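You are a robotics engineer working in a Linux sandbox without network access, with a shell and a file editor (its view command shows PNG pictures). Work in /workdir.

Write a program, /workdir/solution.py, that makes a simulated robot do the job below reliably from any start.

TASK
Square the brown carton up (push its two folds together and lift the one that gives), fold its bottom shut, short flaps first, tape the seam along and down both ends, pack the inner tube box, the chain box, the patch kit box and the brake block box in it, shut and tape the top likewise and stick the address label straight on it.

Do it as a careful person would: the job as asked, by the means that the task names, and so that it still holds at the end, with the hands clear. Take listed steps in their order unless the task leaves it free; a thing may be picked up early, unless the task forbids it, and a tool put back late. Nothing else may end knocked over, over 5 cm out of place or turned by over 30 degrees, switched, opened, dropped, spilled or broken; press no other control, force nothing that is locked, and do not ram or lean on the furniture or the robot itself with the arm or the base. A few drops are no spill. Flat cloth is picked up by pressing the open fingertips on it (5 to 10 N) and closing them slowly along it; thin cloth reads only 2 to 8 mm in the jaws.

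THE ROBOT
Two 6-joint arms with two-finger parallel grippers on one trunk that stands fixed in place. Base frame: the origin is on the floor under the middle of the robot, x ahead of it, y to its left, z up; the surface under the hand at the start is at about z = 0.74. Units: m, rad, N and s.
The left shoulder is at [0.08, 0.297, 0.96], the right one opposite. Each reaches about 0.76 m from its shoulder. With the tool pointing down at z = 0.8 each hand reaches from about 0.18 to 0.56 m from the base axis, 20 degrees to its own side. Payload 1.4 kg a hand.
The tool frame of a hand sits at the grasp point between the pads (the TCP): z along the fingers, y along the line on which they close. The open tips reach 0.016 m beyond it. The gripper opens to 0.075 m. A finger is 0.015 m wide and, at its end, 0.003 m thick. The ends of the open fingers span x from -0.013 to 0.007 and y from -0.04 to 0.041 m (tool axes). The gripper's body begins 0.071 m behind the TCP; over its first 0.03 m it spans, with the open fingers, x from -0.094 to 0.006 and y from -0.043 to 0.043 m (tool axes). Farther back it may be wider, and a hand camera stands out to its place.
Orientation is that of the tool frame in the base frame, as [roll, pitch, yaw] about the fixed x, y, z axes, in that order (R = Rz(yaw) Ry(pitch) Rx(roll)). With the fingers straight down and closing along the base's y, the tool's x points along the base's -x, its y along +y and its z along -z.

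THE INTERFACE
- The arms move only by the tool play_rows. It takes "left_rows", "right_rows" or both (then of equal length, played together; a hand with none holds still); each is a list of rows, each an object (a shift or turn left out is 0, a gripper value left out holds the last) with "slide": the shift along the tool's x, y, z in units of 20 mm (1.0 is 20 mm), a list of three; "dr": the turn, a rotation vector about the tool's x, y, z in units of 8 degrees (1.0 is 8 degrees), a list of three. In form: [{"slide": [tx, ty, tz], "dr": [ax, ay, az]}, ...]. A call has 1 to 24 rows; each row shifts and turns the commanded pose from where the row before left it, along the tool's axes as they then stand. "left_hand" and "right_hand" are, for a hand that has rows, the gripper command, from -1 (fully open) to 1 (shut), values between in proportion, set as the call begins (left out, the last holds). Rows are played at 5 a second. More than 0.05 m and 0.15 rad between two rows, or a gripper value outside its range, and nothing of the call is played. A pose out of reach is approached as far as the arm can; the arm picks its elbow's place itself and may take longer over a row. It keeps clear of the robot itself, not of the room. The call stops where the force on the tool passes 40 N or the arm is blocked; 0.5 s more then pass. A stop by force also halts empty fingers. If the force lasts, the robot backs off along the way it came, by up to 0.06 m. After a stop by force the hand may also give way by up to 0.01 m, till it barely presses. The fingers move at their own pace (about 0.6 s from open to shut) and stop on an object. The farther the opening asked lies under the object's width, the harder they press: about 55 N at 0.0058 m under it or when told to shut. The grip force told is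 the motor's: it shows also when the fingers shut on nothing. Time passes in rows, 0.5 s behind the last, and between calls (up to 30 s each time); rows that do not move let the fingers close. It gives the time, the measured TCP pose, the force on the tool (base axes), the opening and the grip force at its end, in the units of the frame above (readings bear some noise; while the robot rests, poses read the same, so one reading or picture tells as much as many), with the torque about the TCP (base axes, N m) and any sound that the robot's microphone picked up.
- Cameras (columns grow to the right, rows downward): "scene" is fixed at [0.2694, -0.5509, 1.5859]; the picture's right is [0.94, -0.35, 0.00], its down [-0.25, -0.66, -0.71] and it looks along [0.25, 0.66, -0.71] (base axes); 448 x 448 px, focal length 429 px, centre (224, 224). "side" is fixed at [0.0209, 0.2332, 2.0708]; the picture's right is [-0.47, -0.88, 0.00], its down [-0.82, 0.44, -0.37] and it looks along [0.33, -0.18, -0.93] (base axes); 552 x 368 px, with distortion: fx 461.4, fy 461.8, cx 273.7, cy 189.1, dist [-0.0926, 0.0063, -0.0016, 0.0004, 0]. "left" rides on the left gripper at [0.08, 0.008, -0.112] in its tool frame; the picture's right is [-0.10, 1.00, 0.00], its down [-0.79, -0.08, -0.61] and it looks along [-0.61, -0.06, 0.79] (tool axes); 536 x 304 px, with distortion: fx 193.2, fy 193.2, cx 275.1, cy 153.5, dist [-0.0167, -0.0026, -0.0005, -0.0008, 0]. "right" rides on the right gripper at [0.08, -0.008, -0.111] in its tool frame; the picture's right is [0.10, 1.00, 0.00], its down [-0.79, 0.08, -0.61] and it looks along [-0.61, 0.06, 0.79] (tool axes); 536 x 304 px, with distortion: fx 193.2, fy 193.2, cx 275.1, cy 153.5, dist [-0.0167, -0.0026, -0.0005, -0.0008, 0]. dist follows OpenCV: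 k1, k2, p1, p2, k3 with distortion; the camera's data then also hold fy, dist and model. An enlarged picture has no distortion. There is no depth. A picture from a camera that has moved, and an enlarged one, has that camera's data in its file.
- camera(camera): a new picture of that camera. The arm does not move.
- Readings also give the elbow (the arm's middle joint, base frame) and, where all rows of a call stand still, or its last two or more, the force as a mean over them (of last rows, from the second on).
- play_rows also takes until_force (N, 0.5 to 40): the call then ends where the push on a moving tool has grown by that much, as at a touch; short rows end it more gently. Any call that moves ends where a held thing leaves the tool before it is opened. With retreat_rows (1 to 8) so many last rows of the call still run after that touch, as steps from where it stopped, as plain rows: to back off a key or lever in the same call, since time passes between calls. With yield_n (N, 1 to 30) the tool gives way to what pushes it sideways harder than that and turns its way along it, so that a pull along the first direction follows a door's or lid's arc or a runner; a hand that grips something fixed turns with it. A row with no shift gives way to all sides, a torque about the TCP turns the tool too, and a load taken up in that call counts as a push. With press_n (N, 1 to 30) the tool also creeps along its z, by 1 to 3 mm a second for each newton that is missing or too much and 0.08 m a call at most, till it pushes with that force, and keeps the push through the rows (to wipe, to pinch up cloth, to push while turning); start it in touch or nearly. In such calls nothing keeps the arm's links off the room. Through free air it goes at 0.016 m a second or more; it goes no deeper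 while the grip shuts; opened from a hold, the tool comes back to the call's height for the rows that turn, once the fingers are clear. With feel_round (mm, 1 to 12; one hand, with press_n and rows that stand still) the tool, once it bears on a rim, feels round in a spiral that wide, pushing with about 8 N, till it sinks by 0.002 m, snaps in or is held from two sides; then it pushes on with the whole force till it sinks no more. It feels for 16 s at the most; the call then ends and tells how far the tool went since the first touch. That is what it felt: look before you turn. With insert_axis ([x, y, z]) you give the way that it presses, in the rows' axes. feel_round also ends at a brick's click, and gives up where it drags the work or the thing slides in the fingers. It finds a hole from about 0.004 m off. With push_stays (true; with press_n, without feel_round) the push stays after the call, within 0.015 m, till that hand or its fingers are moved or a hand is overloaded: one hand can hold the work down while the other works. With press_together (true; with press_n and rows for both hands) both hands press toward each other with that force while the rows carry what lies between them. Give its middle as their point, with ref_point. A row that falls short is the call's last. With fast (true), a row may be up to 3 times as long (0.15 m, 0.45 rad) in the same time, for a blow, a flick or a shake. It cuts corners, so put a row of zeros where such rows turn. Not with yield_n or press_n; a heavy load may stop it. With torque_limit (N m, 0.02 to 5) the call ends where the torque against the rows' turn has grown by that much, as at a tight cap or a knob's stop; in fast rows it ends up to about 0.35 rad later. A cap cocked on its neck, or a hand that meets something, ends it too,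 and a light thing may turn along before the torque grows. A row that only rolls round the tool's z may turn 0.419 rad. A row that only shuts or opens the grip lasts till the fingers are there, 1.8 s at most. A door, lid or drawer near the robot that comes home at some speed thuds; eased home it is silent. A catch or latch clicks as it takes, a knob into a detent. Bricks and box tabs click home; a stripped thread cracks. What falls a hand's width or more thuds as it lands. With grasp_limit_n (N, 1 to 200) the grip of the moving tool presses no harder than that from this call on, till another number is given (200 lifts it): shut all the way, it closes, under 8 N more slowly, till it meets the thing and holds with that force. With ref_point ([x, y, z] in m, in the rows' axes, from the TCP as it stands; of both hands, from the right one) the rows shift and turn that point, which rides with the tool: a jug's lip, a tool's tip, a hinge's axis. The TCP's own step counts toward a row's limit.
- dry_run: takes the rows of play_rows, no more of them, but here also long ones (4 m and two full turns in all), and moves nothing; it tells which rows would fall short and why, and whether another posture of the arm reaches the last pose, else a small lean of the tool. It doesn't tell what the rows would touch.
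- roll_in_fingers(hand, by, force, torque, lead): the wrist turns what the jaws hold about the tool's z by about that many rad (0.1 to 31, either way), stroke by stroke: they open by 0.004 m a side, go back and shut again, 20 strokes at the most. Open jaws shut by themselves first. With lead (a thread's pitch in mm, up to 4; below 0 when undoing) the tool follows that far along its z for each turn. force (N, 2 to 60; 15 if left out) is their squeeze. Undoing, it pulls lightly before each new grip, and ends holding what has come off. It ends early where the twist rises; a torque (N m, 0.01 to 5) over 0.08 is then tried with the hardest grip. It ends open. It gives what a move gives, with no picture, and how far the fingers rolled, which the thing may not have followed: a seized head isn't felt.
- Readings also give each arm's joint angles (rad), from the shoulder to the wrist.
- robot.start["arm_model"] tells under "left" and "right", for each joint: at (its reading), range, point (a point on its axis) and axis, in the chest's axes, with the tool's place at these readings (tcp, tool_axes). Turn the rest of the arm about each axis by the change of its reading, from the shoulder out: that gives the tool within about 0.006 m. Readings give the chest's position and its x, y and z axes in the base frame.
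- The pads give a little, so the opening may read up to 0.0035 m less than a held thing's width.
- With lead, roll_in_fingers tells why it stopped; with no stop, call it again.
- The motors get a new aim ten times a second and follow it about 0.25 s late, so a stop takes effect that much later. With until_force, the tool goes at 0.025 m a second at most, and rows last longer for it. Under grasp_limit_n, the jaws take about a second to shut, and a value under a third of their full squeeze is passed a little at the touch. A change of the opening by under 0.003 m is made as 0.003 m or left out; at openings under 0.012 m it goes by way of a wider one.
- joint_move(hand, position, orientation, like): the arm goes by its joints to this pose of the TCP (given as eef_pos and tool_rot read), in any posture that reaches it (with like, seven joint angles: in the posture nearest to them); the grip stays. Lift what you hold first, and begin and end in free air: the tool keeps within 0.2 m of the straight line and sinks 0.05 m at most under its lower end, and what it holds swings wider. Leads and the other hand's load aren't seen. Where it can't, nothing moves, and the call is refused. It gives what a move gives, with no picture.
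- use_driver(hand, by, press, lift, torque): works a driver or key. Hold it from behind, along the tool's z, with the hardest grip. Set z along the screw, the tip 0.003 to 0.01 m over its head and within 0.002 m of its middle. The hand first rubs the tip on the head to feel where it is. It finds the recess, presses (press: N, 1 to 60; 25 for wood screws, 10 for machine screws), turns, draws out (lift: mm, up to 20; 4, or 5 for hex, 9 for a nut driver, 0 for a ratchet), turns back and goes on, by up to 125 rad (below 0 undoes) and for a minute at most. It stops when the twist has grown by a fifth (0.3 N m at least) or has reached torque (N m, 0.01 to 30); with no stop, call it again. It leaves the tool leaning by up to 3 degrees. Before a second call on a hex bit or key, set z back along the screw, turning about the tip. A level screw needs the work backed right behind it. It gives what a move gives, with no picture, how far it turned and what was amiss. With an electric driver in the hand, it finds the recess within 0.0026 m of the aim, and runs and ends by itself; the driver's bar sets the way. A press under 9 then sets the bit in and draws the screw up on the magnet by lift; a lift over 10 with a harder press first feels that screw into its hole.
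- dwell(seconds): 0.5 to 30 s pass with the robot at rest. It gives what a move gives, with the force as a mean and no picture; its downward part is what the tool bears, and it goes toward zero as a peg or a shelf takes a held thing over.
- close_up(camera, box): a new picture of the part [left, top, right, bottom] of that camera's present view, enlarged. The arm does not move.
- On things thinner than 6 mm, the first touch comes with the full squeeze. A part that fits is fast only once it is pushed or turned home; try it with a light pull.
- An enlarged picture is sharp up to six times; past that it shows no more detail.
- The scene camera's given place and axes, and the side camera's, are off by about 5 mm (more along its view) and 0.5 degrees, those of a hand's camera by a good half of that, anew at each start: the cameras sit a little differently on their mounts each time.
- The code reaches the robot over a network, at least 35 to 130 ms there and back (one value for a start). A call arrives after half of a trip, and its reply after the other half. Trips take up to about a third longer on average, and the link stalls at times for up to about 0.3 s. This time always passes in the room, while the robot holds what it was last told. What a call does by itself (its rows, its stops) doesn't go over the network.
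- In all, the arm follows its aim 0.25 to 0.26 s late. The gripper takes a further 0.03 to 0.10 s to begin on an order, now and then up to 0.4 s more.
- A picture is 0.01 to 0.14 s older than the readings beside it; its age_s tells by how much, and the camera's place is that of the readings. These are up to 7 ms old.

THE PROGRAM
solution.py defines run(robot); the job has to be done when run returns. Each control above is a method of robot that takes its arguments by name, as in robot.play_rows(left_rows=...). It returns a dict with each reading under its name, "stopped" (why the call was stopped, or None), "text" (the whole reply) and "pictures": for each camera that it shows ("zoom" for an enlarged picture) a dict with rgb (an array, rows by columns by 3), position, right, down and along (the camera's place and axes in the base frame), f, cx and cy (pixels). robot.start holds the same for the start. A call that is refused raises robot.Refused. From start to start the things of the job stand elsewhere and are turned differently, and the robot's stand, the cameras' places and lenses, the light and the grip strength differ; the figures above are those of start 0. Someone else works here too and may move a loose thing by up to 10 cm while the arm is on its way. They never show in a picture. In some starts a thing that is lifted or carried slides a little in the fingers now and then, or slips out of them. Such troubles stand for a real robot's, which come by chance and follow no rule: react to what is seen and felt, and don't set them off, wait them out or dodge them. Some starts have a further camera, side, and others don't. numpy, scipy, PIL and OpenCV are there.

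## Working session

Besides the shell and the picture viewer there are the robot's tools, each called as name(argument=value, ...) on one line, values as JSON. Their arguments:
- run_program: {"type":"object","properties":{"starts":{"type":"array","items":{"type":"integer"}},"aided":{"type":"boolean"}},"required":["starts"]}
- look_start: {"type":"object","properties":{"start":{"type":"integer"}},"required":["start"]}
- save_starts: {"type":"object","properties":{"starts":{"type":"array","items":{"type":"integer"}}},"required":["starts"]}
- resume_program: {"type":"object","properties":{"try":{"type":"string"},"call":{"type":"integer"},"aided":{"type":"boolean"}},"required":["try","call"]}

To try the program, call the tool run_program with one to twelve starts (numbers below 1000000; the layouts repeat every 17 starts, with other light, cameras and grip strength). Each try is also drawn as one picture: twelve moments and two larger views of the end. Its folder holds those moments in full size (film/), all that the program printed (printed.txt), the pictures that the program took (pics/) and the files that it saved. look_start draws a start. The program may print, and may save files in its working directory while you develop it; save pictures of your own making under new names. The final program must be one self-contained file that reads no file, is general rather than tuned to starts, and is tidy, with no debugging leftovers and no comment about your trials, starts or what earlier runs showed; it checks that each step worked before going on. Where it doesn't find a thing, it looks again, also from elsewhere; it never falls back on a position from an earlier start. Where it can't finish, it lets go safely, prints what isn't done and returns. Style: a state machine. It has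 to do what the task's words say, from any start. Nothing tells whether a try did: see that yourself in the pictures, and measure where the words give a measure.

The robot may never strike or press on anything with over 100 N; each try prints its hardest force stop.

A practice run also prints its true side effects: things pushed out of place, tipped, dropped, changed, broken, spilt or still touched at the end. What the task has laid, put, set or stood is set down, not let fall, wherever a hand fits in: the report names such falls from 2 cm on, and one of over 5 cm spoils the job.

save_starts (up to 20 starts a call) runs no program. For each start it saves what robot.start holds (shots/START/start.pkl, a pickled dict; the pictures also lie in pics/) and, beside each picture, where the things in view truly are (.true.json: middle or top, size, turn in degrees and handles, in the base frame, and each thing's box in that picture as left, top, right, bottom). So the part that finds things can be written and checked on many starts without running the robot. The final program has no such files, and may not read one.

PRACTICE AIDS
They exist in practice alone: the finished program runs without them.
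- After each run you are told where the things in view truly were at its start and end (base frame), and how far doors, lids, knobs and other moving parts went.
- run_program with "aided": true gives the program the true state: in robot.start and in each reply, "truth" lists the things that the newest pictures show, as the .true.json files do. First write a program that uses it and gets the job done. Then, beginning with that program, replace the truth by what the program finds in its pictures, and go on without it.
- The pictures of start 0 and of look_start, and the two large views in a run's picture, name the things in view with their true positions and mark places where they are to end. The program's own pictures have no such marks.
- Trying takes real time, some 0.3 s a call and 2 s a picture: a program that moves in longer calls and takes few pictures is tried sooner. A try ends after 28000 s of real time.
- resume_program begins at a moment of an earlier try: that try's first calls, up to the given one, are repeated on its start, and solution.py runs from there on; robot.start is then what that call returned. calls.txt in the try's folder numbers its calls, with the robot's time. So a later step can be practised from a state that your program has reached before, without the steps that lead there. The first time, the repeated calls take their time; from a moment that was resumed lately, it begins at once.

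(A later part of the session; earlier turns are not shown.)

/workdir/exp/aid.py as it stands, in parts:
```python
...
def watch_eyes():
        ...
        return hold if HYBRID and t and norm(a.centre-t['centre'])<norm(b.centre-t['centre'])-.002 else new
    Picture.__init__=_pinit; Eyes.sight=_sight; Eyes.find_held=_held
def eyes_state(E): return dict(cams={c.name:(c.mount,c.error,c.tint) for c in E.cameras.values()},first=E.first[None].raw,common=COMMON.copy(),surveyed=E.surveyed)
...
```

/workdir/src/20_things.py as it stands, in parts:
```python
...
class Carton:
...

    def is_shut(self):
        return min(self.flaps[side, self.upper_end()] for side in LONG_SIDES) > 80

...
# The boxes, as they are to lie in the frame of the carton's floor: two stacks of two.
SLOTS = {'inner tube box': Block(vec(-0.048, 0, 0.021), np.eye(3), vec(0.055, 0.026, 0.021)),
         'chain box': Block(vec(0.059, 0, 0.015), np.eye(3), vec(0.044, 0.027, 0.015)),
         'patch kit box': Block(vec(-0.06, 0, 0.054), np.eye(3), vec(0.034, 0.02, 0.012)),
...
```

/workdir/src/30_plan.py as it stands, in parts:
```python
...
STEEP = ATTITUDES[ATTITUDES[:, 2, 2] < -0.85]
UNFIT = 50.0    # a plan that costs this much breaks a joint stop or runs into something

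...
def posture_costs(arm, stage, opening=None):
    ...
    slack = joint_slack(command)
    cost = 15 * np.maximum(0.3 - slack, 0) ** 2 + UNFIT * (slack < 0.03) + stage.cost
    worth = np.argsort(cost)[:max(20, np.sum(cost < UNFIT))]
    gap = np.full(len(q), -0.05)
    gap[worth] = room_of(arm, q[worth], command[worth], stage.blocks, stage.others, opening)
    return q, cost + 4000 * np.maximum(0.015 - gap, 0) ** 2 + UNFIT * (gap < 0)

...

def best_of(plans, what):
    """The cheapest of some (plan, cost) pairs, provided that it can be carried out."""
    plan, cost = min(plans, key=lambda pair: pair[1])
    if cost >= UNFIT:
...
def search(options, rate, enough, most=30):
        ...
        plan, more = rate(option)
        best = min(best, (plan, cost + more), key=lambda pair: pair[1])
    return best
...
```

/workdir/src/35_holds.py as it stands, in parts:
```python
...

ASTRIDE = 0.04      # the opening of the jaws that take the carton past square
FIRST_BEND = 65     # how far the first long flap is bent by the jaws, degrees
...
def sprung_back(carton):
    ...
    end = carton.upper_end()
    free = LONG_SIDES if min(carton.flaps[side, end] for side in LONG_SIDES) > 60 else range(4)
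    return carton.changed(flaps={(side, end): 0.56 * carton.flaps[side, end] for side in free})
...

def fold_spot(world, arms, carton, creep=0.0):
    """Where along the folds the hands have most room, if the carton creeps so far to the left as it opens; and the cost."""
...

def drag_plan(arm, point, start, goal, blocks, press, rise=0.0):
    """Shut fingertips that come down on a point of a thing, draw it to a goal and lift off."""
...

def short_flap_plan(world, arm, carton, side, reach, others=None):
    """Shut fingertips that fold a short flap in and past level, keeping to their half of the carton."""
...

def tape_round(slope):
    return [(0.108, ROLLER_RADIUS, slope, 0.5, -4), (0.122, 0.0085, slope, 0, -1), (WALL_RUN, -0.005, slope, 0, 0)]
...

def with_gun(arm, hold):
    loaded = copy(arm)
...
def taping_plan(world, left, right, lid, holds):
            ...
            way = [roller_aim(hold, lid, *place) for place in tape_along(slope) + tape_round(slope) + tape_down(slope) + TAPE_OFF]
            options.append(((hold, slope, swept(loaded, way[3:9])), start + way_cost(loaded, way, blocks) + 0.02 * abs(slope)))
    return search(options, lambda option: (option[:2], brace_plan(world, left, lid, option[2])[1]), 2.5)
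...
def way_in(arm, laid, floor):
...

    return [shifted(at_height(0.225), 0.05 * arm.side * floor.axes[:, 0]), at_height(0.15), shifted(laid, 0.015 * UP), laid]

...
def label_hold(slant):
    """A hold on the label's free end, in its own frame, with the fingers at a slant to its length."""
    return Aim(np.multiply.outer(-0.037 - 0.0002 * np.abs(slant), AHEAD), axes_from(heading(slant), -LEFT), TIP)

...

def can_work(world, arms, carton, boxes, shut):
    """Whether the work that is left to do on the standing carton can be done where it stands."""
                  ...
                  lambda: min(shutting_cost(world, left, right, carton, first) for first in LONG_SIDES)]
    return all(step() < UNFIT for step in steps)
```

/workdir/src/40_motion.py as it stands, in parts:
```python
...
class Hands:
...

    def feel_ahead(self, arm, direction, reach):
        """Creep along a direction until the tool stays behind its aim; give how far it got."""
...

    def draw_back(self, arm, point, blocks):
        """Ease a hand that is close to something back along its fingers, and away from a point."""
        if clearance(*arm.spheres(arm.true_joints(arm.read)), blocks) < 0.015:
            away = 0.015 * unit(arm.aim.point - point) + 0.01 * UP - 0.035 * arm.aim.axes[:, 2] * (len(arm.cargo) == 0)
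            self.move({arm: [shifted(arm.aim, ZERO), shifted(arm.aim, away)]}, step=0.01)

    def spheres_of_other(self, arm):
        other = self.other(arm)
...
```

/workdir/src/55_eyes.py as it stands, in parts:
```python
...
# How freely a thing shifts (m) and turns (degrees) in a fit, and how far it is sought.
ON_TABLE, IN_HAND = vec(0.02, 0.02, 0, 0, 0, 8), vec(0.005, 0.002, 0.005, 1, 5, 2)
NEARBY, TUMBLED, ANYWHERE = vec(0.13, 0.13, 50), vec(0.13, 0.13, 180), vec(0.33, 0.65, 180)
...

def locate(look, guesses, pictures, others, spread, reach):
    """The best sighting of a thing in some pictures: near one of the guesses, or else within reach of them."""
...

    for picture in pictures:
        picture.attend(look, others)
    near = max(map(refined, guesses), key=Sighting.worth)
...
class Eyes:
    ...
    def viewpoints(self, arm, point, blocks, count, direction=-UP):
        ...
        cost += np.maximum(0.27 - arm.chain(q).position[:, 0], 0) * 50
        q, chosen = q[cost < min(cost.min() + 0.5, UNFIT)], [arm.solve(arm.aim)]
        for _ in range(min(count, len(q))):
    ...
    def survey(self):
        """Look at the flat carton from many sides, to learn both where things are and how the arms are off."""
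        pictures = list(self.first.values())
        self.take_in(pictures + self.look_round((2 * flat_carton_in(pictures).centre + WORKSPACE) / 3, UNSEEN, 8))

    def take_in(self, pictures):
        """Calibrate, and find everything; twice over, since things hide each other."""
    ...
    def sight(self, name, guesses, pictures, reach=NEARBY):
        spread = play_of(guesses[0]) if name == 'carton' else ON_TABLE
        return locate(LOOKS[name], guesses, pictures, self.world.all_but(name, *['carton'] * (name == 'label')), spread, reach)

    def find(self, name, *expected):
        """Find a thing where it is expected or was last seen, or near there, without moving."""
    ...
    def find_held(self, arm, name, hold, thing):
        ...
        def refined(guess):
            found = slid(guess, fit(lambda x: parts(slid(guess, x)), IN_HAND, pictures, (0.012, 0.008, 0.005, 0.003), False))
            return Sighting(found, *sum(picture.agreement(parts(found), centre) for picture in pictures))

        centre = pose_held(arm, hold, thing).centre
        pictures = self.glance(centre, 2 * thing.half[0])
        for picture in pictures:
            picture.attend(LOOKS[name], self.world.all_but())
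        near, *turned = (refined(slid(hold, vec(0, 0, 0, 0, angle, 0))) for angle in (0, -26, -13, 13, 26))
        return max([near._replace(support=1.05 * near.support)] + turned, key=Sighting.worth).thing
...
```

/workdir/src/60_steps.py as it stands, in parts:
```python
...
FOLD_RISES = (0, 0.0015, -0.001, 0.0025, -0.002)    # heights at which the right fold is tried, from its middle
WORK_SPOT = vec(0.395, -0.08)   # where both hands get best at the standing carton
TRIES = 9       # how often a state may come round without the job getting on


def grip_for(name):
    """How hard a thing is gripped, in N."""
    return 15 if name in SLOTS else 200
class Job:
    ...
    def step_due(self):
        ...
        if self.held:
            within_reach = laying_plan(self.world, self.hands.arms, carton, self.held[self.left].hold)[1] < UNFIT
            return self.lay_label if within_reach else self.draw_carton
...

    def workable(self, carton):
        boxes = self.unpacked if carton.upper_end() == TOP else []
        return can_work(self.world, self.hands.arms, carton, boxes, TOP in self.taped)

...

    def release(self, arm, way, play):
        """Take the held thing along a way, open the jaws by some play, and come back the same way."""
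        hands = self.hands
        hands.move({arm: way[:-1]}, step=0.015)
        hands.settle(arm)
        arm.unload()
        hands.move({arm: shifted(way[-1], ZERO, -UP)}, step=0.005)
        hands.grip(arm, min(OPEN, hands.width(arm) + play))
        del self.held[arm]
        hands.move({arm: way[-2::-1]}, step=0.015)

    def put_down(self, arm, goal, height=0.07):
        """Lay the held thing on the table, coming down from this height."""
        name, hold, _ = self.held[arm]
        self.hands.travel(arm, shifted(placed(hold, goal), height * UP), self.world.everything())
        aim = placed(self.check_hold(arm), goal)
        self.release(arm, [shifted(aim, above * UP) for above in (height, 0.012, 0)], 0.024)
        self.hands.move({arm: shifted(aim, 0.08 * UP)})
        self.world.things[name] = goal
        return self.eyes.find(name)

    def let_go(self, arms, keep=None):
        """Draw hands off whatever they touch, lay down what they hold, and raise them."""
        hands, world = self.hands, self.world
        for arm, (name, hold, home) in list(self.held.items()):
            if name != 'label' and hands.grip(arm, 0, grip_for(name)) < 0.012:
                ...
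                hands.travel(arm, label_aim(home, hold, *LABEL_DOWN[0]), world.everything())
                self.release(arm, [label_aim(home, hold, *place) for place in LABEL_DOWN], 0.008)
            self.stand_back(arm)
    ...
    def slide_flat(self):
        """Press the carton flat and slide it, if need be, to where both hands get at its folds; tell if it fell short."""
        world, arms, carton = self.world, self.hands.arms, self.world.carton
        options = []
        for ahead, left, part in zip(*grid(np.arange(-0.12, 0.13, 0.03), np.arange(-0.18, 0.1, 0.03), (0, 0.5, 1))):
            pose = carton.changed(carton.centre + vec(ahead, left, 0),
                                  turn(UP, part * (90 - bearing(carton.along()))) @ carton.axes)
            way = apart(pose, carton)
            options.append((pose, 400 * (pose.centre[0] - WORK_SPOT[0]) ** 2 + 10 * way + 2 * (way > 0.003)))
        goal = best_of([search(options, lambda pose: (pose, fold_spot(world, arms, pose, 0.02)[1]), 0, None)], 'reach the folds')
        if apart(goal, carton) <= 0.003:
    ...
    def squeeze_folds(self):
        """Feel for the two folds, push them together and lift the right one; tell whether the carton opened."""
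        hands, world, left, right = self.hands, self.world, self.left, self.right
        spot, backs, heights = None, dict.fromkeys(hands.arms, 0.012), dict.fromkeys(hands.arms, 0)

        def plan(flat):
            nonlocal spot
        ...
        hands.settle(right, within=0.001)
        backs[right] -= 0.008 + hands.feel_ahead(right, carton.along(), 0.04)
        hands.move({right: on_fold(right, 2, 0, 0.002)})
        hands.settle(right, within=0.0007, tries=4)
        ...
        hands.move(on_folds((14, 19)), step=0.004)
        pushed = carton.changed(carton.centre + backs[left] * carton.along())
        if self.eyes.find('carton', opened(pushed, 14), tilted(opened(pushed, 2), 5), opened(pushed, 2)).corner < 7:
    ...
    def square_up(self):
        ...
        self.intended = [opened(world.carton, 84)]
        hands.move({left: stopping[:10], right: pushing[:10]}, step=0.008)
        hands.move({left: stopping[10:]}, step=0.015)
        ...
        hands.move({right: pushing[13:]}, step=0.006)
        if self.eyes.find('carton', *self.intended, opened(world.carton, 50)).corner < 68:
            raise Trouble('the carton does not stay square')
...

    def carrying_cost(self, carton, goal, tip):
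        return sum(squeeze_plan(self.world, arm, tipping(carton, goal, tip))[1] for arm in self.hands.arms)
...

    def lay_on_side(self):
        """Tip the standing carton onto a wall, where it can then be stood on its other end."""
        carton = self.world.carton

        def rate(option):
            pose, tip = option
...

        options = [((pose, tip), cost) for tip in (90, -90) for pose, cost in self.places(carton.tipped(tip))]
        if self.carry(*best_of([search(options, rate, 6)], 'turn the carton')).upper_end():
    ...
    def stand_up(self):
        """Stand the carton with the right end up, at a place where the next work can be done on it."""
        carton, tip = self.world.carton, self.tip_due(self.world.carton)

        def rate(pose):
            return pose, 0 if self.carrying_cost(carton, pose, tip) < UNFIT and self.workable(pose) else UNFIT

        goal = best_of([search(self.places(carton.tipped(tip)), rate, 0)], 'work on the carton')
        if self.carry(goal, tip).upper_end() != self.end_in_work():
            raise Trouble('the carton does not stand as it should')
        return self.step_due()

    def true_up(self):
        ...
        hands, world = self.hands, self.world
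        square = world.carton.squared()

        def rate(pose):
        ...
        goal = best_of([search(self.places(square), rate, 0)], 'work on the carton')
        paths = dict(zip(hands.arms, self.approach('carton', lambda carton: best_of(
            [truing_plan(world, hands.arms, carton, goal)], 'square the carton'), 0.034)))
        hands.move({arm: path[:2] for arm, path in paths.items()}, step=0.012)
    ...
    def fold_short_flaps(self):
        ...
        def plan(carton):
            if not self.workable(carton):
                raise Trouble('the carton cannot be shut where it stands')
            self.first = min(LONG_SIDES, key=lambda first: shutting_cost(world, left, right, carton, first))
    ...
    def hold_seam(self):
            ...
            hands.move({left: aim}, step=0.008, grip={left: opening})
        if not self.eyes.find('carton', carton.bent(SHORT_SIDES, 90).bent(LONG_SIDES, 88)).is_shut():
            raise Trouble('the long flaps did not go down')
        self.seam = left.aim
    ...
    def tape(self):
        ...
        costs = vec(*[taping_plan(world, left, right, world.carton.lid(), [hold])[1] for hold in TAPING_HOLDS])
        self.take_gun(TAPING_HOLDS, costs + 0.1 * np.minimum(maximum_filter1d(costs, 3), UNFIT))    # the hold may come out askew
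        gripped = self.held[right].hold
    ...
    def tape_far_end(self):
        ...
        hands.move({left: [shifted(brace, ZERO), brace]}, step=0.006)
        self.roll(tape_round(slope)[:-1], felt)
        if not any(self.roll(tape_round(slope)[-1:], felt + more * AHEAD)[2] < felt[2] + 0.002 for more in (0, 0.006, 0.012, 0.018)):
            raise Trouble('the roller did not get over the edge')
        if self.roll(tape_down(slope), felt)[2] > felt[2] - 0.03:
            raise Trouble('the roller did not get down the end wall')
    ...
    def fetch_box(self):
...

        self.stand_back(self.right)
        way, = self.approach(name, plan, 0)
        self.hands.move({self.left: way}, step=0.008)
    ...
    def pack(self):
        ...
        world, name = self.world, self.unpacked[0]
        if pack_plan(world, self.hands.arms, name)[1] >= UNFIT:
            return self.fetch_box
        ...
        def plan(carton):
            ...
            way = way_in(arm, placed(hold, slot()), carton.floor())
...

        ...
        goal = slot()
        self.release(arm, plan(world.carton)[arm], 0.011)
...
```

```bash
cd /workdir; source tools/f.sh; f 104_start105 520 545 200;  f 104_start106 675 700 200; f 104_start106 750 770 200; cat > /tmp/t.py <<'EOF'
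exec(open('/workdir/exp/replay.py').read())
for run,N in(('104_start105',range(515,546)),('104_start106',range(670,700))):
  for r in records(run):
    if r['n'] in N:
        T=r['truth']; print(r['n'],[(k[-9:],T[k]['centre'],T[k].get('tilt')) for k in('inner tube box','brown carton right wall','brown carton left wall') if k in T])
EOF
OMP_NUM_THREADS=1 python3 /tmp/t.py | head -50
```

```text
#530 pack carton 0.395 -0.102 0.792 u85 z1.00 th90 | off 6 sl 1.94/0.09 0s +1 +1 +0 yaw+0.5 th+1 T2-3 
#533 held inner tube box slid [-1.  2. -6.] [0.1 3.3 0.2] +4 +2 +5 yaw-1.2 tilt-1.9 | +2 -1 -1 yaw-1.0 tilt+1.3 |
#542 pack carton 0.395 -0.102 0.792 u85 z1.00 th90 | off 2 sl 2.64/0.16 0s +2 +0 +0 yaw-0.0 th+0 T2-3 
#544 pack inner tube box [ 0.392 -0.151  0.768] 87 | off 4 sl 0.33/0.08 0s +1 -6 +0 yaw+1.2 
#683 pack carton 0.395 -0.081 0.792 u86 z1.00 th88 | off 2 sl 2.64/0.10 0s -1 -2 +0 yaw+0.2 th+1 T3+4 
#686 held inner tube box slid [ 2.  1. -6.] [ 0.1  1.  -0.3] +5 +3 +4 yaw+0.7 tilt-1.7 | +4 -2 -1 yaw+0.4 tilt-1.0 |
#695 pack carton 0.396 -0.081 0.792 u86 z1.00 th88 | off 3 sl 3.07/0.16 0s -0 -2 +0 yaw+1.1 th+1 T3+5 
#697 pack inner tube box [ 0.391 -0.127  0.768] -95 | off 6 sl 0.80/0.23 0s +4 -2 +0 yaw-0.0 
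=== #698 pack t=1406 cpu=128 
=== #698 fetch_box t=1406 cpu=129 
#753 pack carton 0.396 -0.081 0.792 u86 z1.00 th88 | off 2 slr 2.67/0.15 0s -1 -1 +0 yaw+0.4 th+1 T3+3 
#756 held chain box slid [-1.  0.  2.] [ 0.2 -1.  -0.4] +3 +4 -2 yaw+1.4 tilt-0.4 | +3 +2 -1 yaw+1.2 tilt-0.1 |
#766 pack carton 0.395 -0.084 0.792 u86 z1.00 th88 | off 3 slr 2.96/0.24 0s +1 -1 +0 yaw+0.4 th+1 T3+4 
#768 pack chain box [ 0.399 -0.024  0.762] -93 | off 2 sr 0.72/0.06 0s +0 +0 -18 yaw+1.4 <<<<20
=== #769 pack t=1504 cpu=135 
518 [(' tube box', [0.461, 0.283, 0.761], 0), ('left wall', [0.412, 0.008, 0.792], None)]
530 [(' tube box', [0.402, -0.1, 0.96], 2), ('ight wall', [0.392, -0.216, 0.792], None), ('left wall', [0.41, 0.007, 0.792], None)]
533 [(' tube box', [0.402, -0.1, 0.96], 2), ('ight wall', [0.392, -0.216, 0.792], None), ('left wall', [0.41, 0.007, 0.792], None)]
542 [(' tube box', [0.398, -0.147, 0.768], 0), ('ight wall', [0.392, -0.216, 0.792], None), ('left wall', [0.41, 0.007, 0.792], None)]
544 [(' tube box', [0.398, -0.147, 0.768], 0), ('ight wall', [0.392, -0.216, 0.792], None), ('left wall', [0.41, 0.007, 0.792], None)]
670 [(' tube box', [0.354, 0.164, 0.761], 0), ('left wall', [0.404, 0.03, 0.792], None)]
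683 [(' tube box', [0.391, -0.083, 0.958], 2), ('ight wall', [0.388, -0.193, 0.792], None), ('left wall', [0.404, 0.03, 0.792], None)]
686 [(' tube box', [0.391, -0.083, 0.958], 2), ('ight wall', [0.388, -0.193, 0.792], None), ('left wall', [0.404, 0.03, 0.792], None)]
695 [(' tube box', [0.388, -0.125, 0.768], 0), ('ight wall', [0.388, -0.193, 0.792], None), ('left wall', [0.404, 0.03, 0.792], None)]
697 [(' tube box', [0.388, -0.125, 0.768], 0), ('ight wall', [0.388, -0.193, 0.792], None), ('left wall', [0.404, 0.03, 0.792], None)]
```

```bash
cd /workdir; cp -r src src_104; cat tools/ed.py; cd tools; python3 - <<'EOF'
from ed import *
sub('30',"UNFIT = 50.0    # a plan that costs this much breaks a joint stop or runs into something",
"""TIGHT = 50.0    # a plan that costs this much leaves no room for error, and is only taken for want of a better one
UNFIT = 5000.0  # one that costs this much breaks a joint stop or runs into something""")
sub('30',"""    cost = 15 * np.maximum(0.3 - slack, 0) ** 2 + UNFIT * (slack < 0.03) + stage.cost
""","""    cost = 15 * np.maximum(0.3 - slack, 0) ** 2 + TIGHT * (slack < 0.03) + UNFIT * (slack < 0) + stage.cost
""")
sub('30',"+ UNFIT * (gap < 0)","+ TIGHT * (gap < 0) + UNFIT * (gap < -0.006)")
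sub('35',"""    return all(step() < UNFIT for step in steps)""","""    return all(step() < limit for step in steps)""")
sub('35',"def can_work(world, arms, carton, boxes, shut):","def can_work(world, arms, carton, boxes, shut, limit):")
sub('60',"""    def workable(self, carton):""","""    def workable(self, carton, limit=TIGHT):""")
sub('60',"boxes, TOP in self.taped)","boxes, TOP in self.taped, limit)")
sub('60',"self.held[self.left].hold)[1] < UNFIT","self.held[self.left].hold)[1] < TIGHT")
sub('55',"min(cost.min() + 0.5, UNFIT)","min(cost.min() + 0.5, TIGHT)")
sub('60',"np.minimum(maximum_filter1d(costs, 3), UNFIT))","np.minimum(maximum_filter1d(costs, 3), TIGHT))")
sub('60',"if pack_plan(world, self.hands.arms, name)[1] >= UNFIT:","if pack_plan(world, self.hands.arms, name)[1] >= UNFIT:")
sub('60',"""            if not self.workable(carton):
                raise Trouble('the carton cannot""","""            if not self.workable(carton, UNFIT):
                raise Trouble('the carton cannot""")
EOF
grep -n "search(" ../src/*.py | cut -c1-200
```

```text
def sub(f,a,b,n=1):
    import glob
    f=glob.glob('/workdir/src/%s*'%f)[0] if f.isdigit() else '/workdir/'+f
    s=open(f).read(); assert a in s,(f,a); assert n!=1 or s.count(a)==1,('many',a); open(f,'w').write(s.replace(a,b))
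def between(f,a,b,new):
    import glob
    f=glob.glob('/workdir/src/%s*'%f)[0] if f.isdigit() else '/workdir/'+f
    s=open(f).read(); i=s.index(a); j=s.index(b,i+1) if b else len(s); open(f,'w').write(s[:i]+new+s[j:])
../src/30_plan.py:130:def search(options, rate, enough, most=30):
../src/35_holds.py:209:    return search([(angle, (68 - angle) / 2) for angle in (68, 63, 58)], lambda angle: bend_plan(
../src/35_holds.py:288:    return search(options, lambda option: (option[:2], brace_plan(world, left, lid, option[2])[1]), 2.5)
../src/35_holds.py:392:    return search(options, rate, 1)
../src/35_holds.py:449:    return search(options, lambda option: (option, laying_plan(world, arms, carton, option[0])[1]), 3)
../src/60_steps.py:250:        goal = best_of([search(options, lambda pose: (pose, fold_spot(world, arms, pose, 0.02)[1]), 0, None)], 'reach the folds')
../src/60_steps.py:376:        if self.carry(*best_of([search(options, rate, 6)], 'turn the carton')).upper_end():
../src/60_steps.py:387:        goal = best_of([search(self.places(carton.tipped(tip)), rate, 0)], 'work on the carton')
../src/60_steps.py:400:        goal = best_of([search(self.places(square), rate, 0)], 'work on the carton')
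```

```bash
cd /workdir/tools; python3 - <<'EOF'
from ed import *
# --- squaring with a shift
between('35','def fold_spot(','def drag_plan(','''def slid_along(carton, way):
    return carton.changed(carton.centre + way * carton.along())


def fold_spot(world, arms, carton, creep=0.0):
    """Where along the folds of the flat carton the hands have most room, if it creeps so far to the left."""
    def cost(arm, pose, spot):
        way = [fold_aim(arm, pose, spot, *moment) for moment in ((2, 0, 0.012), (2, 20), (90, 3))]
        return way_cost(arm, way, world.clutter(), 0) + 300 * spot ** 2

    crept = slid_along(carton, creep)
    if not (world.has_room_for(carton, creep / 2) and world.has_room_for(opened(crept, 90), creep / 2)):
        return None, UNFIT
    return cheapest((spot, cost(arms[0], crept, spot) + cost(arms[1], carton, spot)) for spot in FOLD_SPOTS)


def squaring_plan(world, arms, carton):
    """The left fingertips stop the opened carton while the right jaws raise it and take it past square.

    On the way they push it as far to the right as this and the carrying after it need; that pose is given too.
    """
    left, right = arms

    def plan(there, spot):
        corner = 80 if apart(there, carton) else 106
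        stopping = [fold_aim(left, carton, spot, corner, *moment)
                    for moment in [(0, 0.02, 0.03), (0, 0.002, 0.004)] + [(2, 0, 0.004)] * 5]
        stopping += [fold_aim(left, there, spot, *moment) for moment in [(corner, 2, 0, 0.004), (95, 2, 0, 0.004)]]
        stopping += [fold_aim(left, there, spot, 106, 0, *gaps) for gaps in [(0, 0.004), (0.09, 0.07), (0.15, 0.17)]]
        pushing = [astride_aim(right, carton, spot, carton.corner, 0, 0.02, 0.03)]
        pushing += [astride_aim(right, carton, spot, angle, 0, 0, 0.003) for angle in np.linspace(carton.corner, 76, 6)]
        pushing += [astride_aim(right, there, spot, *moment) for moment in PAST_SQUARE]
        ways = {left: stopping, right: pushing}
        return (ways, opened(there, 82)), 600 * spot ** 2 + sum(way_cost(arm, ways[arm], world.clutter(), 0) for arm in arms)

    def rate(there):
        (ways, square), cost = cheapest(plan(there, spot) for spot in FOLD_SPOTS)
        if cost >= UNFIT or not world.has_room_for(opened(there, 135), 0):
            return None, UNFIT
        tip = tip_for(square, BOTTOM)
        return (ways, square), cost + min(carrying_cost(world, arms, square, square.at(WORK_SPOT, 86), tip), 20 * TIGHT) / 4

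    return search([(slid_along(carton, -shift), 60 * shift) for shift in (0, 0.025, 0.05, 0.075, 0.1)], rate, 4)


''')
sub('35',"ASTRIDE = 0.04 ","""WORK_SPOT = vec(0.395, -0.08)   # where both hands get best at the standing carton
FOLD_SPOTS = np.linspace(-0.03, 0.03, 5)
# The right jaws' way over the top and back, as (corner angle, push downward, gap behind, gap above).
PAST_SQUARE = [(85, 0, 0, 0.003), (95, 4), (106, 5), (116, 5), (126, 5), (137, 5),
               (126, 2), (114, 2), (102, 1), (90, 0, 0.003, 0.002), (84, 0, 0.02, 0.03)]
ASTRIDE = 0.04 """)
sub('60',"WORK_SPOT = vec(0.395, -0.08)   # where both hands get best at the standing carton\n","")
sub('35',"def short_flap_plan(",'''def carrying_cost(world, arms, carton, goal, tip):
    return sum(squeeze_plan(world, arm, tipping(carton, goal, tip))[1] for arm in arms)


def tip_for(carton, end):
    """By how much the carton has to be tipped, if it lies on a wall, to stand with this end up."""
    return 0 if carton.upper_end() else 90 * np.sign(np.cross(end * carton.axes[:, 2], UP) @ carton.along())


def short_flap_plan(''')
between('60','    def carrying_cost(','    def lay_on_side','''    def work_place(self, carton, cost_of_getting):
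        """The best of the places to which this carton can be got and where the next work can be done on it."""
        def rate(pose):
            cost = cost_of_getting(pose)
            return pose, cost * (cost > TIGHT) if cost < UNFIT and self.workable(pose) else UNFIT

        return best_of([search(self.places(carton), rate, 0)], 'work on the carton')

''')
between('60','''        carton = self.world.carton

        def rate(option):''','''        options = [((pose, tip)''','''        world, arms, carton = self.world, self.hands.arms, self.world.carton

        def rate(option):
            pose, tip = option
            return option, (carrying_cost(world, arms, carton, pose, tip)
                            + carrying_cost(world, arms, pose, pose.tipped(tip), tip))

''')
between('60','''        carton, tip = self.world.carton, self.tip_due''','''        if self.carry(goal, tip)''','''        world, carton, tip = self.world, self.world.carton, tip_for(self.world.carton, self.end_in_work())
        goal = self.work_place(carton.tipped(tip), lambda pose: carrying_cost(world, self.hands.arms, carton, pose, tip))
''')
between('60','''        square = world.carton.squared()
''','''        paths = dict(zip(hands.arms, self.approach('carton', lambda carton: best_of(
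''','''        goal = self.work_place(world.carton.squared(), lambda pose: truing_plan(world, hands.arms, world.carton, pose)[1])
''')
between('60','''        hands, world, left, right = self.hands, self.world, self.left, self.right

        def plan(carton):
            spot = best_of([fold_spot(world, hands.arms, carton)]''','''        hands.move({left: stopping[:10]''','''        hands, world, left, right, square = self.hands, self.world, self.left, self.right, None

        def plan(carton):
            nonlocal square
            ways, square = best_of([squaring_plan(world, hands.arms, carton)], 'reach the folds')
            return ways

        if squaring_plan(world, hands.arms, world.carton)[1] >= 4 * TIGHT:
            self.slide_flat()
            return self.step_due()
        stopping, pushing = self.approach('carton', plan, 0)
        hands.grip(right, ASTRIDE)
        self.intended = [square]
''')
sub('60',"self.eyes.find('carton', *self.intended, opened(world.carton, 50))","self.eyes.find('carton', square, opened(square, 50))")
sub('60',"""        goal = best_of([search(options, lambda pose: (pose, fold_spot(world, arms, pose, 0.02)[1]), 0, None)], 'reach the folds')
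""","""
        def rate(pose):
            cost = fold_spot(world, arms, opened(pose, 2), CREEP)[1]
            return pose, cost + (cost < UNFIT and squaring_plan(world, arms, opened(slid_along(pose, CREEP), 28))[1] / 2)

        goal = best_of([search(options, rate, 3, None)], 'reach the folds')
""")
sub('60',"TRIES = 9 ","CREEP = 0.02    # how far the flat carton goes to the left as it is opened\nTRIES = 9 ")
sub('60',"pushed = carton.changed(carton.centre + backs[left] * carton.along())","pushed = slid_along(carton, backs[left])")
sub('30','''def best_of(plans, what):''','''def cheapest(plans):
    return min(plans, key=lambda pair: pair[1])


def best_of(plans, what):''')
sub('30',"plan, cost = min(plans, key=lambda pair: pair[1])","plan, cost = cheapest(plans)")
sub('30',"best = min(best, (plan, cost + more), key=lambda pair: pair[1])","best = cheapest([best, (plan, cost + more)])")
# --- pack
sub('60',"""        if pack_plan(world, self.hands.arms, name)[1] >= UNFIT:
            return self.fetch_box""","""        if pack_plan(world, self.hands.arms, name)[1] >= TIGHT:
            return self.fetch_box if self.workable(world.carton) else self.stand_up""")
sub('60',"stack([hold]), 0.006)","stack([hold]), 0.004)")
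sub('20',"vec(-0.048, 0, 0.021)","vec(-0.053, 0, 0.021)")
sub('20',"vec(0.059, 0, 0.015)","vec(0.062, 0, 0.015)")
sub('35',"at_height(0.15), shifted(laid, 0.015 * UP), laid]","at_height(0.15), shifted(laid, FEEL_FROM * UP), laid]")
sub('35',"ASTRIDE = 0.04 ","FEEL_FROM = 0.016   # from how far over its place a held thing is lowered by feel\nASTRIDE = 0.04 ")
# --- release by feel
between('40','    def feel_ahead(','    def draw_back','''    def feel_ahead(self, arm, direction, reach, step):
        """Creep along a direction until the tool stays two steps behind its aim; give how far it got."""
        start = arm.aim
        for way in np.arange(2 * step, reach + step / 2, step):
            self.move({arm: shifted(start, way * direction)})
            reached = (arm.measured(start.at).point - start.point) @ direction
            if way - reached > 2 * step:
                break
        return reached

''')
between('40','            away = 0.015 * unit(','    def spheres_of_other','''            here = arm.measured(arm.aim.at)
            away = 0.015 * unit(here.point - point) + 0.01 * UP - 0.035 * here.axes[:, 2] * (len(arm.cargo) == 0)
            self.move({arm: [here, shifted(here, away)]}, step=0.01)

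''')
sub('60',"""        backs[right] -= 0.008 + hands.feel_ahead(right, carton.along(), 0.04)
""","""        backs[right] -= 0.008 + hands.feel_ahead(right, carton.along(), 0.04, 0.002)
        if backs[right] < -0.032:
            raise Trouble('the fingertips did not meet the folds')
""")
between('60','    def release(','    def let_go(','''    def release(self, arm, way, play):
        """Take the held thing along a way and down till it rests, open the jaws by some play, and come back."""
        hands = self.hands
        for aim in way:
            hands.move({arm: aim}, step=0.015)
            hands.settle(arm)
        depth = hands.feel_ahead(arm, -UP, FEEL_FROM, 0.0032)
        arm.unload()
        hands.move({arm: shifted(way[-1], -depth * UP, -1.5 * UP)}, step=0.005)
        hands.grip(arm, min(OPEN, hands.width(arm) + play))
        del self.held[arm]
        hands.move({arm: way[::-1]}, step=0.015)

    def put_down(self, arm, goal, height=0.07):
        """Lay the held thing on the table, coming down from this height."""
        hands, world, (name, hold, _) = self.hands, self.world, self.held[arm]
        hands.travel(arm, shifted(placed(hold, goal), height * UP), world.everything())
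        aim = placed(self.check_hold(arm), goal)
        way = [shifted(aim, above * UP) for above in (height, FEEL_FROM)]
        self.release(arm, best_of([(way, way_cost(arm, way, world.all_but()))], f'put the {name} down'), 0.024)
        world.things[name] = goal
        hands.move({arm: shifted(aim, 0.08 * UP)})
        return self.eyes.find(name)

''')
sub('60',"self.release(arm, [label_aim(home, hold, *place) for place in LABEL_DOWN], 0.008)","self.release(arm, [label_aim(home, hold, *place) for place in LABEL_DOWN[:-1]], 0.008)")
sub('60',"self.release(arm, plan(world.carton)[arm], 0.011)","self.release(arm, plan(world.carton)[arm][:-1], 0.011)")
# --- far edge
between('35','def tape_round(','def with_gun(','''def tape_round(slope, beyond=0.008):
    return [(0.108, ROLLER_RADIUS, slope, 0.5, -4), (0.122, 0.0085, slope, 0, -1),
            (WALL_RUN + beyond, 0.003, slope, 0, 0), (WALL_RUN + beyond, -0.015, slope, 0, 0)]


def tape_down(slope):
    return [(WALL_RUN, -0.015, slope, -4, 0), (WALL_RUN, -FAR_DEPTH, slope + 6, -4, -0.5),
            (WALL_RUN, -FAR_DEPTH, slope + 6, 0, 0)]


''')
sub('35',"swept(loaded, way[3:9])","swept(loaded, way[3:-3])")
between('60',"        self.roll(tape_round(slope)[:-1], felt)","        if self.roll(tape_down","""        self.roll(tape_round(slope)[:2], felt)
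        if all(self.roll(tape_round(slope, beyond)[2:], felt)[2] > felt[2] - 0.007 for beyond in (0.008, 0.016, 0.026)):
            raise Trouble('the roller did not get over the edge')
""")
# --- vision
sub('55',"""        pictures = list(self.first.values())
        self.take_in(""","""        pictures = list(self.first.values())
        for arm in self.hands.arms:
            self.hands.travel(arm, arm.raised(), [block for block in UNSEEN if clearance(*arm.spheres(arm.read), [block]) > 0])
        self.take_in(""")
sub('55',"ON_TABLE, IN_HAND = vec(0.02, 0.02, 0, 0, 0, 8), vec(0.005, 0.002, 0.005, 1, 5, 2)","ON_TABLE = vec(0.02, 0.02, 0, 0, 0, 8)\nGUN_IN_HAND, BOX_IN_HAND = vec(0.005, 0.002, 0.005, 1, 5, 2), vec(0.004, 0.002, 0.004, 0.5, 1, 0.5)")
sub('55',"fit(lambda x: parts(slid(guess, x)), IN_HAND,","fit(lambda x: parts(slid(guess, x)), spread,")
sub('55',"""        centre = pose_held(arm, hold, thing).centre
""","""        spread, angles = (GUN_IN_HAND, (0, -26, -13, 13, 26)) if name == 'gun' else (BOX_IN_HAND, (0,))
        centre = pose_held(arm, hold, thing).centre
""")
sub('55',"for angle in (0, -26, -13, 13, 26))","for angle in angles)")
between('55','def locate(','    for picture in pictures:\n        picture.attend(look, others)','''def appraise(look, thing, pictures, point):
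    votes = sum(picture.agreement(look.parts(thing), point) for picture in pictures)
    return Sighting(thing, *votes / max(4 * np.sort(block.half)[1:].prod() for block in look.parts(thing)))


def locate(look, guesses, pictures, others, spread, reach):
    """The best sighting of a thing in some pictures: near one of the guesses, or else within reach of them."""
    def refined(guess):
        reaches = (0.022, 0.012, 0.007, 0.004) if look.creased else (0.012, 0.008, 0.005, 0.003)
        x = fit(lambda x: look.parts(nudged(guess, x)), spread, pictures, reaches, look.creased)
        return appraise(look, nudged(guess, x), pictures, guesses[0].centre)

''')
between('55',"        spread = play_of(guesses[0])","    def find(self",'''        look, spread = LOOKS[name], play_of(guesses[0]) if name == 'carton' else ON_TABLE
        sighting = locate(look, guesses, pictures, self.world.all_but(name, *['carton'] * (name == 'label')), spread, reach)
        if name == 'carton' and sighting.thing.is_shut(58):
            # Tape and print pass for the edge of a raised flap, so only the outline can tell that a flap is up.
            shut = appraise(look, sighting.thing.bent(range(4), 90), pictures, guesses[0].centre)
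            if shut.worth() > sighting.worth() - 0.02 * len(pictures):
                return shut
        return sighting

''')
sub('20','''    def is_shut(self):
        return min(self.flaps[side, self.upper_end()] for side in LONG_SIDES) > 80''','''    def is_shut(self, angle=80):
        """Whether the carton stands with both upper long flaps bent in by more than this."""
        return self.upper_end() and min(self.flaps[side, self.upper_end()] for side in LONG_SIDES) > angle''')
sub('35',"free = LONG_SIDES if min(carton.flaps[side, end] for side in LONG_SIDES) > 60 else range(4)","free = LONG_SIDES if carton.is_shut(60) else range(4)")
sub('60',"""        if not self.eyes.find('carton', carton.bent(SHORT_SIDES, 90).bent(LONG_SIDES, 88)).is_shut():
""","""        shortfall = (left.measured(left.aim.at).point - left.aim.point)[2]
        if shortfall > 0.01 or not self.eyes.find('carton', carton.bent(range(4), 90)).is_shut():
""")
sub('exp/aid.py',"    Picture.__init__=_pinit;","""    gains=Eyes.tape_gains
    def _gains(s,p):
        g=gains(s,p); log('   gains #%d'%s.hands.robot.n,p.camera.name,g.round(2)); record(s,'tape','carton',[p]); return g
    Eyes.tape_gains=_gains
    Picture.__init__=_pinit;""")
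EOF
cd ..; grep -n "tip_due\|self.carrying_cost" src/*; cat tools/mockall.sh; tools/job.sh "None,troubles=0"; tools/mockall.sh 5 3
```

```text
#!/bin/bash
cd /workdir; export OMP_NUM_THREADS=1; mkdir -p /tmp/m; echo "${@:-$(seq 0 16)}" | tr ' ' '\n' | xargs -P2 -I{} sh -c 'LAY={} python3 tools/mock.py $(({}%17)) > /tmp/m/{}.txt 2>&1'
for n in ${@:-$(seq 0 16)}; do echo "$n: $(grep -c '^===' /tmp/m/$n.txt) $(grep -E 'TROUBLE|Done|Error' /tmp/m/$n.txt | cut -c1-130 | head -3) $(tail -1 /tmp/m/$n.txt | cut -d, -f2)"; done
5: 30 PRINT Done.  cpu 52.3
3: 32 PRINT Done.  cpu 55.3
```

```bash
cd /workdir/tools; python3 - <<'EOF'
from ed import *
sub('60',"hands.feel_ahead(arm, -UP, FEEL_FROM, 0.0032)","hands.feel_ahead(arm, -UP, 1.2 * FEEL_FROM, FEEL_FROM / 5)")
EOF
cd ..; cat > exp/e50.py <<'EOF'
_grip=Hands.grip
def grip2(H,arm,opening,force=200):
    if sys._getframe(1).f_code.co_name!='take_label': return _grip(H,arm,opening,force)
    log('before',astr(H,arm),H.reply['left_force'],(arm.read/DEG).round(),arm.aim.axes[:,2],H.robot.truth['address label'],H.robot.truth['label feeder'])
    H.robot.camera(camera='left')
    try: return _grip(H,arm,opening,force)
    finally: log('after',astr(H,arm),H.reply['left_force']); H.robot.camera(camera='left')
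Hands.grip=grip2
EOF
tools/job.sh "'/workdir/runs/104_start105/state943.pkl',count=1" exp/e50.py
```

```text
(no output)
```

resume_program(try="104_start105", call=943, aided=true)

```text
start 105: the program ran to its end; ended at 1711 s after 21 calls; force stops 0; side effects: spares label is still touched; picture: runs/105_start105/film.png
truly, at the start (base frame, m): inner tube box middle [0.461, 0.283, 0.761], turned -176.0 degrees; brown carton inside top [0.405, -0.09, 0.823], turned -90.0 degrees; chain box middle [0.363, 0.169, 0.755], turned -29.0 degrees; patch kit box middle [0.5, 0.062, 0.752], turned 15.0 degrees; brake block box middle [0.51, 0.15, 0.755], turned -72.0 degrees; address label middle [0.625, 0.14, 0.815], turned -90.0 degrees; brown carton left bottom flap middle [0.363, -0.06, 0.748], turned to 0.0 degrees (shut 90.0, open 0.0); brown carton front bottom flap middle [0.359, -0.09, 0.742], turned to 0.0 degrees (shut 90.0, open 0.0); brown carton back bottom flap middle [0.359, -0.25, 0.751], turned to 0.0 degrees (shut 90.0, open 0.0); brown carton left wall middle [0.45, -0.06, 0.748], turned to 2.0 degrees (shut 90.0, open 0.0); brown carton right bottom flap middle [0.362, -0.28, 0.745], turned to -0.0 degrees (shut 90.0, open 0.0); brown carton back wall middle [0.45, -0.25, 0.751], turned to 178.0 degrees (shut 90.0, open 0.0); brown carton right wall middle [0.45, -0.28, 0.745], turned to 2.0 degrees (shut 90.0, open 0.0); brown carton left top flap middle [0.537, -0.06, 0.748], turned to 0.0 degrees (shut 90.0, open 0.0); brown carton front top flap middle [0.541, -0.09, 0.742], turned to 0.0 degrees (shut 90.0, open 0.0); brown carton back top flap middle [0.541, -0.25, 0.751], turned to 0.0 degrees (shut 90.0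, open 0.0)
truly, at the end (base frame, m): brown carton middle [0.482, -0.114, 0.792], turned -96.0 degrees; inner tube box middle [0.397, -0.149, 0.768], turned 85.0 degrees; brown carton inside top [0.401, -0.105, 0.748], turned -96.0 degrees; chain box middle [0.41, -0.048, 0.762], turned 85.0 degrees; patch kit box middle [0.392, -0.16, 0.801], turned -95.0 degrees; brake block box middle [0.404, -0.053, 0.792], turned 85.0 degrees; address label middle [0.515, 0.143, 0.839], turned -90.0 degrees; brown carton left wall middle [0.412, 0.006, 0.792], turned to 89.8 degrees (shut 90.0, open 0.0); brown carton left top flap middle [0.408, -0.035, 0.839], turned to 90.0 degrees (shut 90.0, open 0.0); label feeder middle [0.651, 0.14, 0.777], turned -90.0 degrees; brown carton left bottom flap middle [0.408, -0.035, 0.745], turned to 89.7 degrees (shut 90.0, open 0.0); brown carton front top flap middle [0.442, -0.11, 0.843], turned to 90.2 degrees (shut 90.0, open 0.0); brown carton back top flap middle [0.36, -0.102, 0.843], turned to 90.3 degrees (shut 90.0, open 0.0); brown carton front bottom flap middle [0.442, -0.11, 0.742], turned to 90.0 degrees (shut 90.0, open 0.0); brown carton back wall middle [0.32, -0.097, 0.792], turned to 90.2 degrees (shut 90.0, open 0.0); brown carton back bottom flap middle [0.36, -0.102, 0.742], turned to 90.0 degrees (shut 90.0, open 0.0)
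truly, parts that move: brown carton left bottom flap turns from 90 (shut) to 0 (open) degrees: 0 at the start, 0 to 114.2 on the way, 89.7 at the end; brown carton front bottom flap turns from 90 (shut) to 0 (open) degrees: 0 at the start, 0 to 90.3 on the way, 90 at the end; brown carton back bottom flap turns from 90 (shut) to 0 (open) degrees: 0 at the start, -0.3 to 90.3 on the way, 90 at the end; brown carton left wall turns from 90 (shut) to 0 (open) degrees: 2 at the start, 2 to 135 on the way, 89.8 at the end; brown carton right bottom flap turns from 90 (shut) to 0 (open) degrees: -0 at the start, -0 to 109.4 on the way, 89.7 at the end; brown carton back wall turns from 90 (shut) to 0 (open) degrees: 178 at the start, 45 to 178 on the way, 90.2 at the end; brown carton right wall turns from 90 (shut) to 0 (open) degrees: 2 at the start, 2 to 135 on the way, 89.8 at the end; brown carton left top flap turns from 90 (shut) to 0 (open) degrees: 0 at the start, 0 to 111.7 on the way, 90 at the end
```

```bash
cd /workdir; cat runs/105_start105/log.txt | cut -c1-600; ls runs/105_start105 runs/105_start105/pics | tail -30
```

```text
=== #943 take_label t=1686 cpu=1 
#946 take_label carton 0.395 -0.104 0.792 u84 z1.00 th90 T0=90 B0=90 T1=90 B1=90 T2=90 B2=90 T3=90 B3=90 | off 2 sl 2.39/0.03 0s +1 +2 +0 yaw+0.2 th-1  
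#953 take_label label [0.619 0.139 0.815] -1 | off 1 slr 1.52/0.00 0s +0 -3 +0 yaw-0.6 
before l [0.581 0.14  0.817] err [2 0 2] dq [-0.1  0.1  0.  -0.7  0.9  0.5] F [-2.5  0.8  1.6] w 0.0251 [-0.5, 0.2, 4.0] [-24.  42. 125. -51.  32. -97.] [ 0.894  0.164 -0.416] {'name': 'address label', 'centre': [0.625, 0.14, 0.815], 'size': [0.076, 0.114, 0.0], 'yaw': -90.0, 'tilt': 0, 'foot_top_z': [0.814, 0.816]} {'name': 'label feeder', 'centre': [0.651, 0.14, 0.777], 'size': [0.12, 0.118, 0.075], 'yaw': -90.0, 'tilt': 0, 'foot_top_z': [0.74, 0.815]}
after l [0.583 0.14  0.821] err [3 1 6] dq [-0.1  0.1 -0.1  0.4  0.5  0.2] F [-1.6  0.5  0.5] w 0.0001 [-0.5, 0.5, 2.7]
#964 take_label label [0.637 0.16  0.815] -0 | off 29 slr 0.00/0.38 0s +128 +15 -24 yaw-0.3 <<<<132
=== end #964
finds.pkl
log.txt
pics
printed.txt
solution.py
state964.pkl

runs/105_start105/pics:
1004_right.json
1004_right.png
1006_zoom.json
1006_zoom.png
1007_left.json
1007_left.png
1012_zoom.json
1012_zoom.png
1013_left.json
1013_left.png
1014_right.json
1014_right.png
1019_left.json
1019_left.png
1021_left.json
1021_left.png
1023_zoom.json
1023_zoom.png
1024_left.json
1024_left.png
1025_right.json
1025_right.png
```

```bash
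cd /workdir; python3 tools/mont.py view/a.png 2 1.0 runs/105_start105/pics/1019_left.png runs/105_start105/pics/1021_left.png runs/105_start105/pics/1024_left.png runs/105_start105/pics/1023_zoom.png
```

```text
(no output)
```

View /workdir/view/a.png

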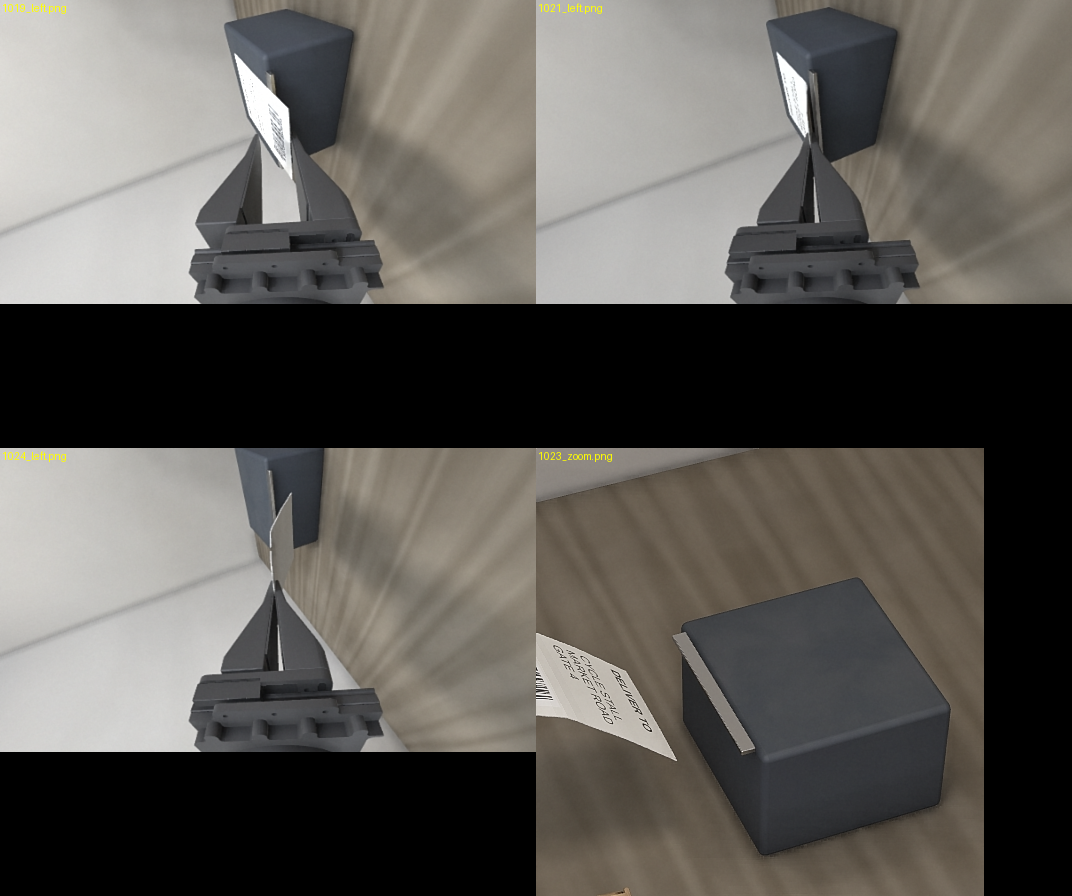

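```bash
cd /workdir/tools; python3 - <<'EOF'
from ed import *
sub('35',"-0.037 - 0.0002 * np.abs(slant)","-0.041 - 0.00013 * np.abs(slant)")
between('60',"""        hands.move({left: way[:2]}, step=0.008)
        hands.settle(left)
        hands.grip(left, 0)""","        self.note_held(left, 'label'","""        hands.move({left: way[:2]}, step=0.008)
        hands.settle(left)
        if not any(pinched(shifted(way[1], -back * world.things['label'].axes[:, 0])) for back in (0, 0.004, 0.008)):
            raise Trouble('the jaws caught the lip of the feeder')
""")
sub('60',"""        self.stand_back(self.right)
        if not self.workable(self.eyes.find('carton')):""","""        def pinched(aim):
            hands.move({left: aim}, grip={left: 0.014}, rest=2)
            with suppress(Trouble):     # the first touch on so thin a thing may trip the force stop
                hands.grip(left, 0)
            return hands.grip(left, 0) < 0.001

        self.stand_back(self.right)
        if not self.workable(self.eyes.find('carton')):""")
EOF
cd ..; tools/job.sh "'/workdir/runs/104_start105/state943.pkl',troubles=2"
```

```text
(no output)
```

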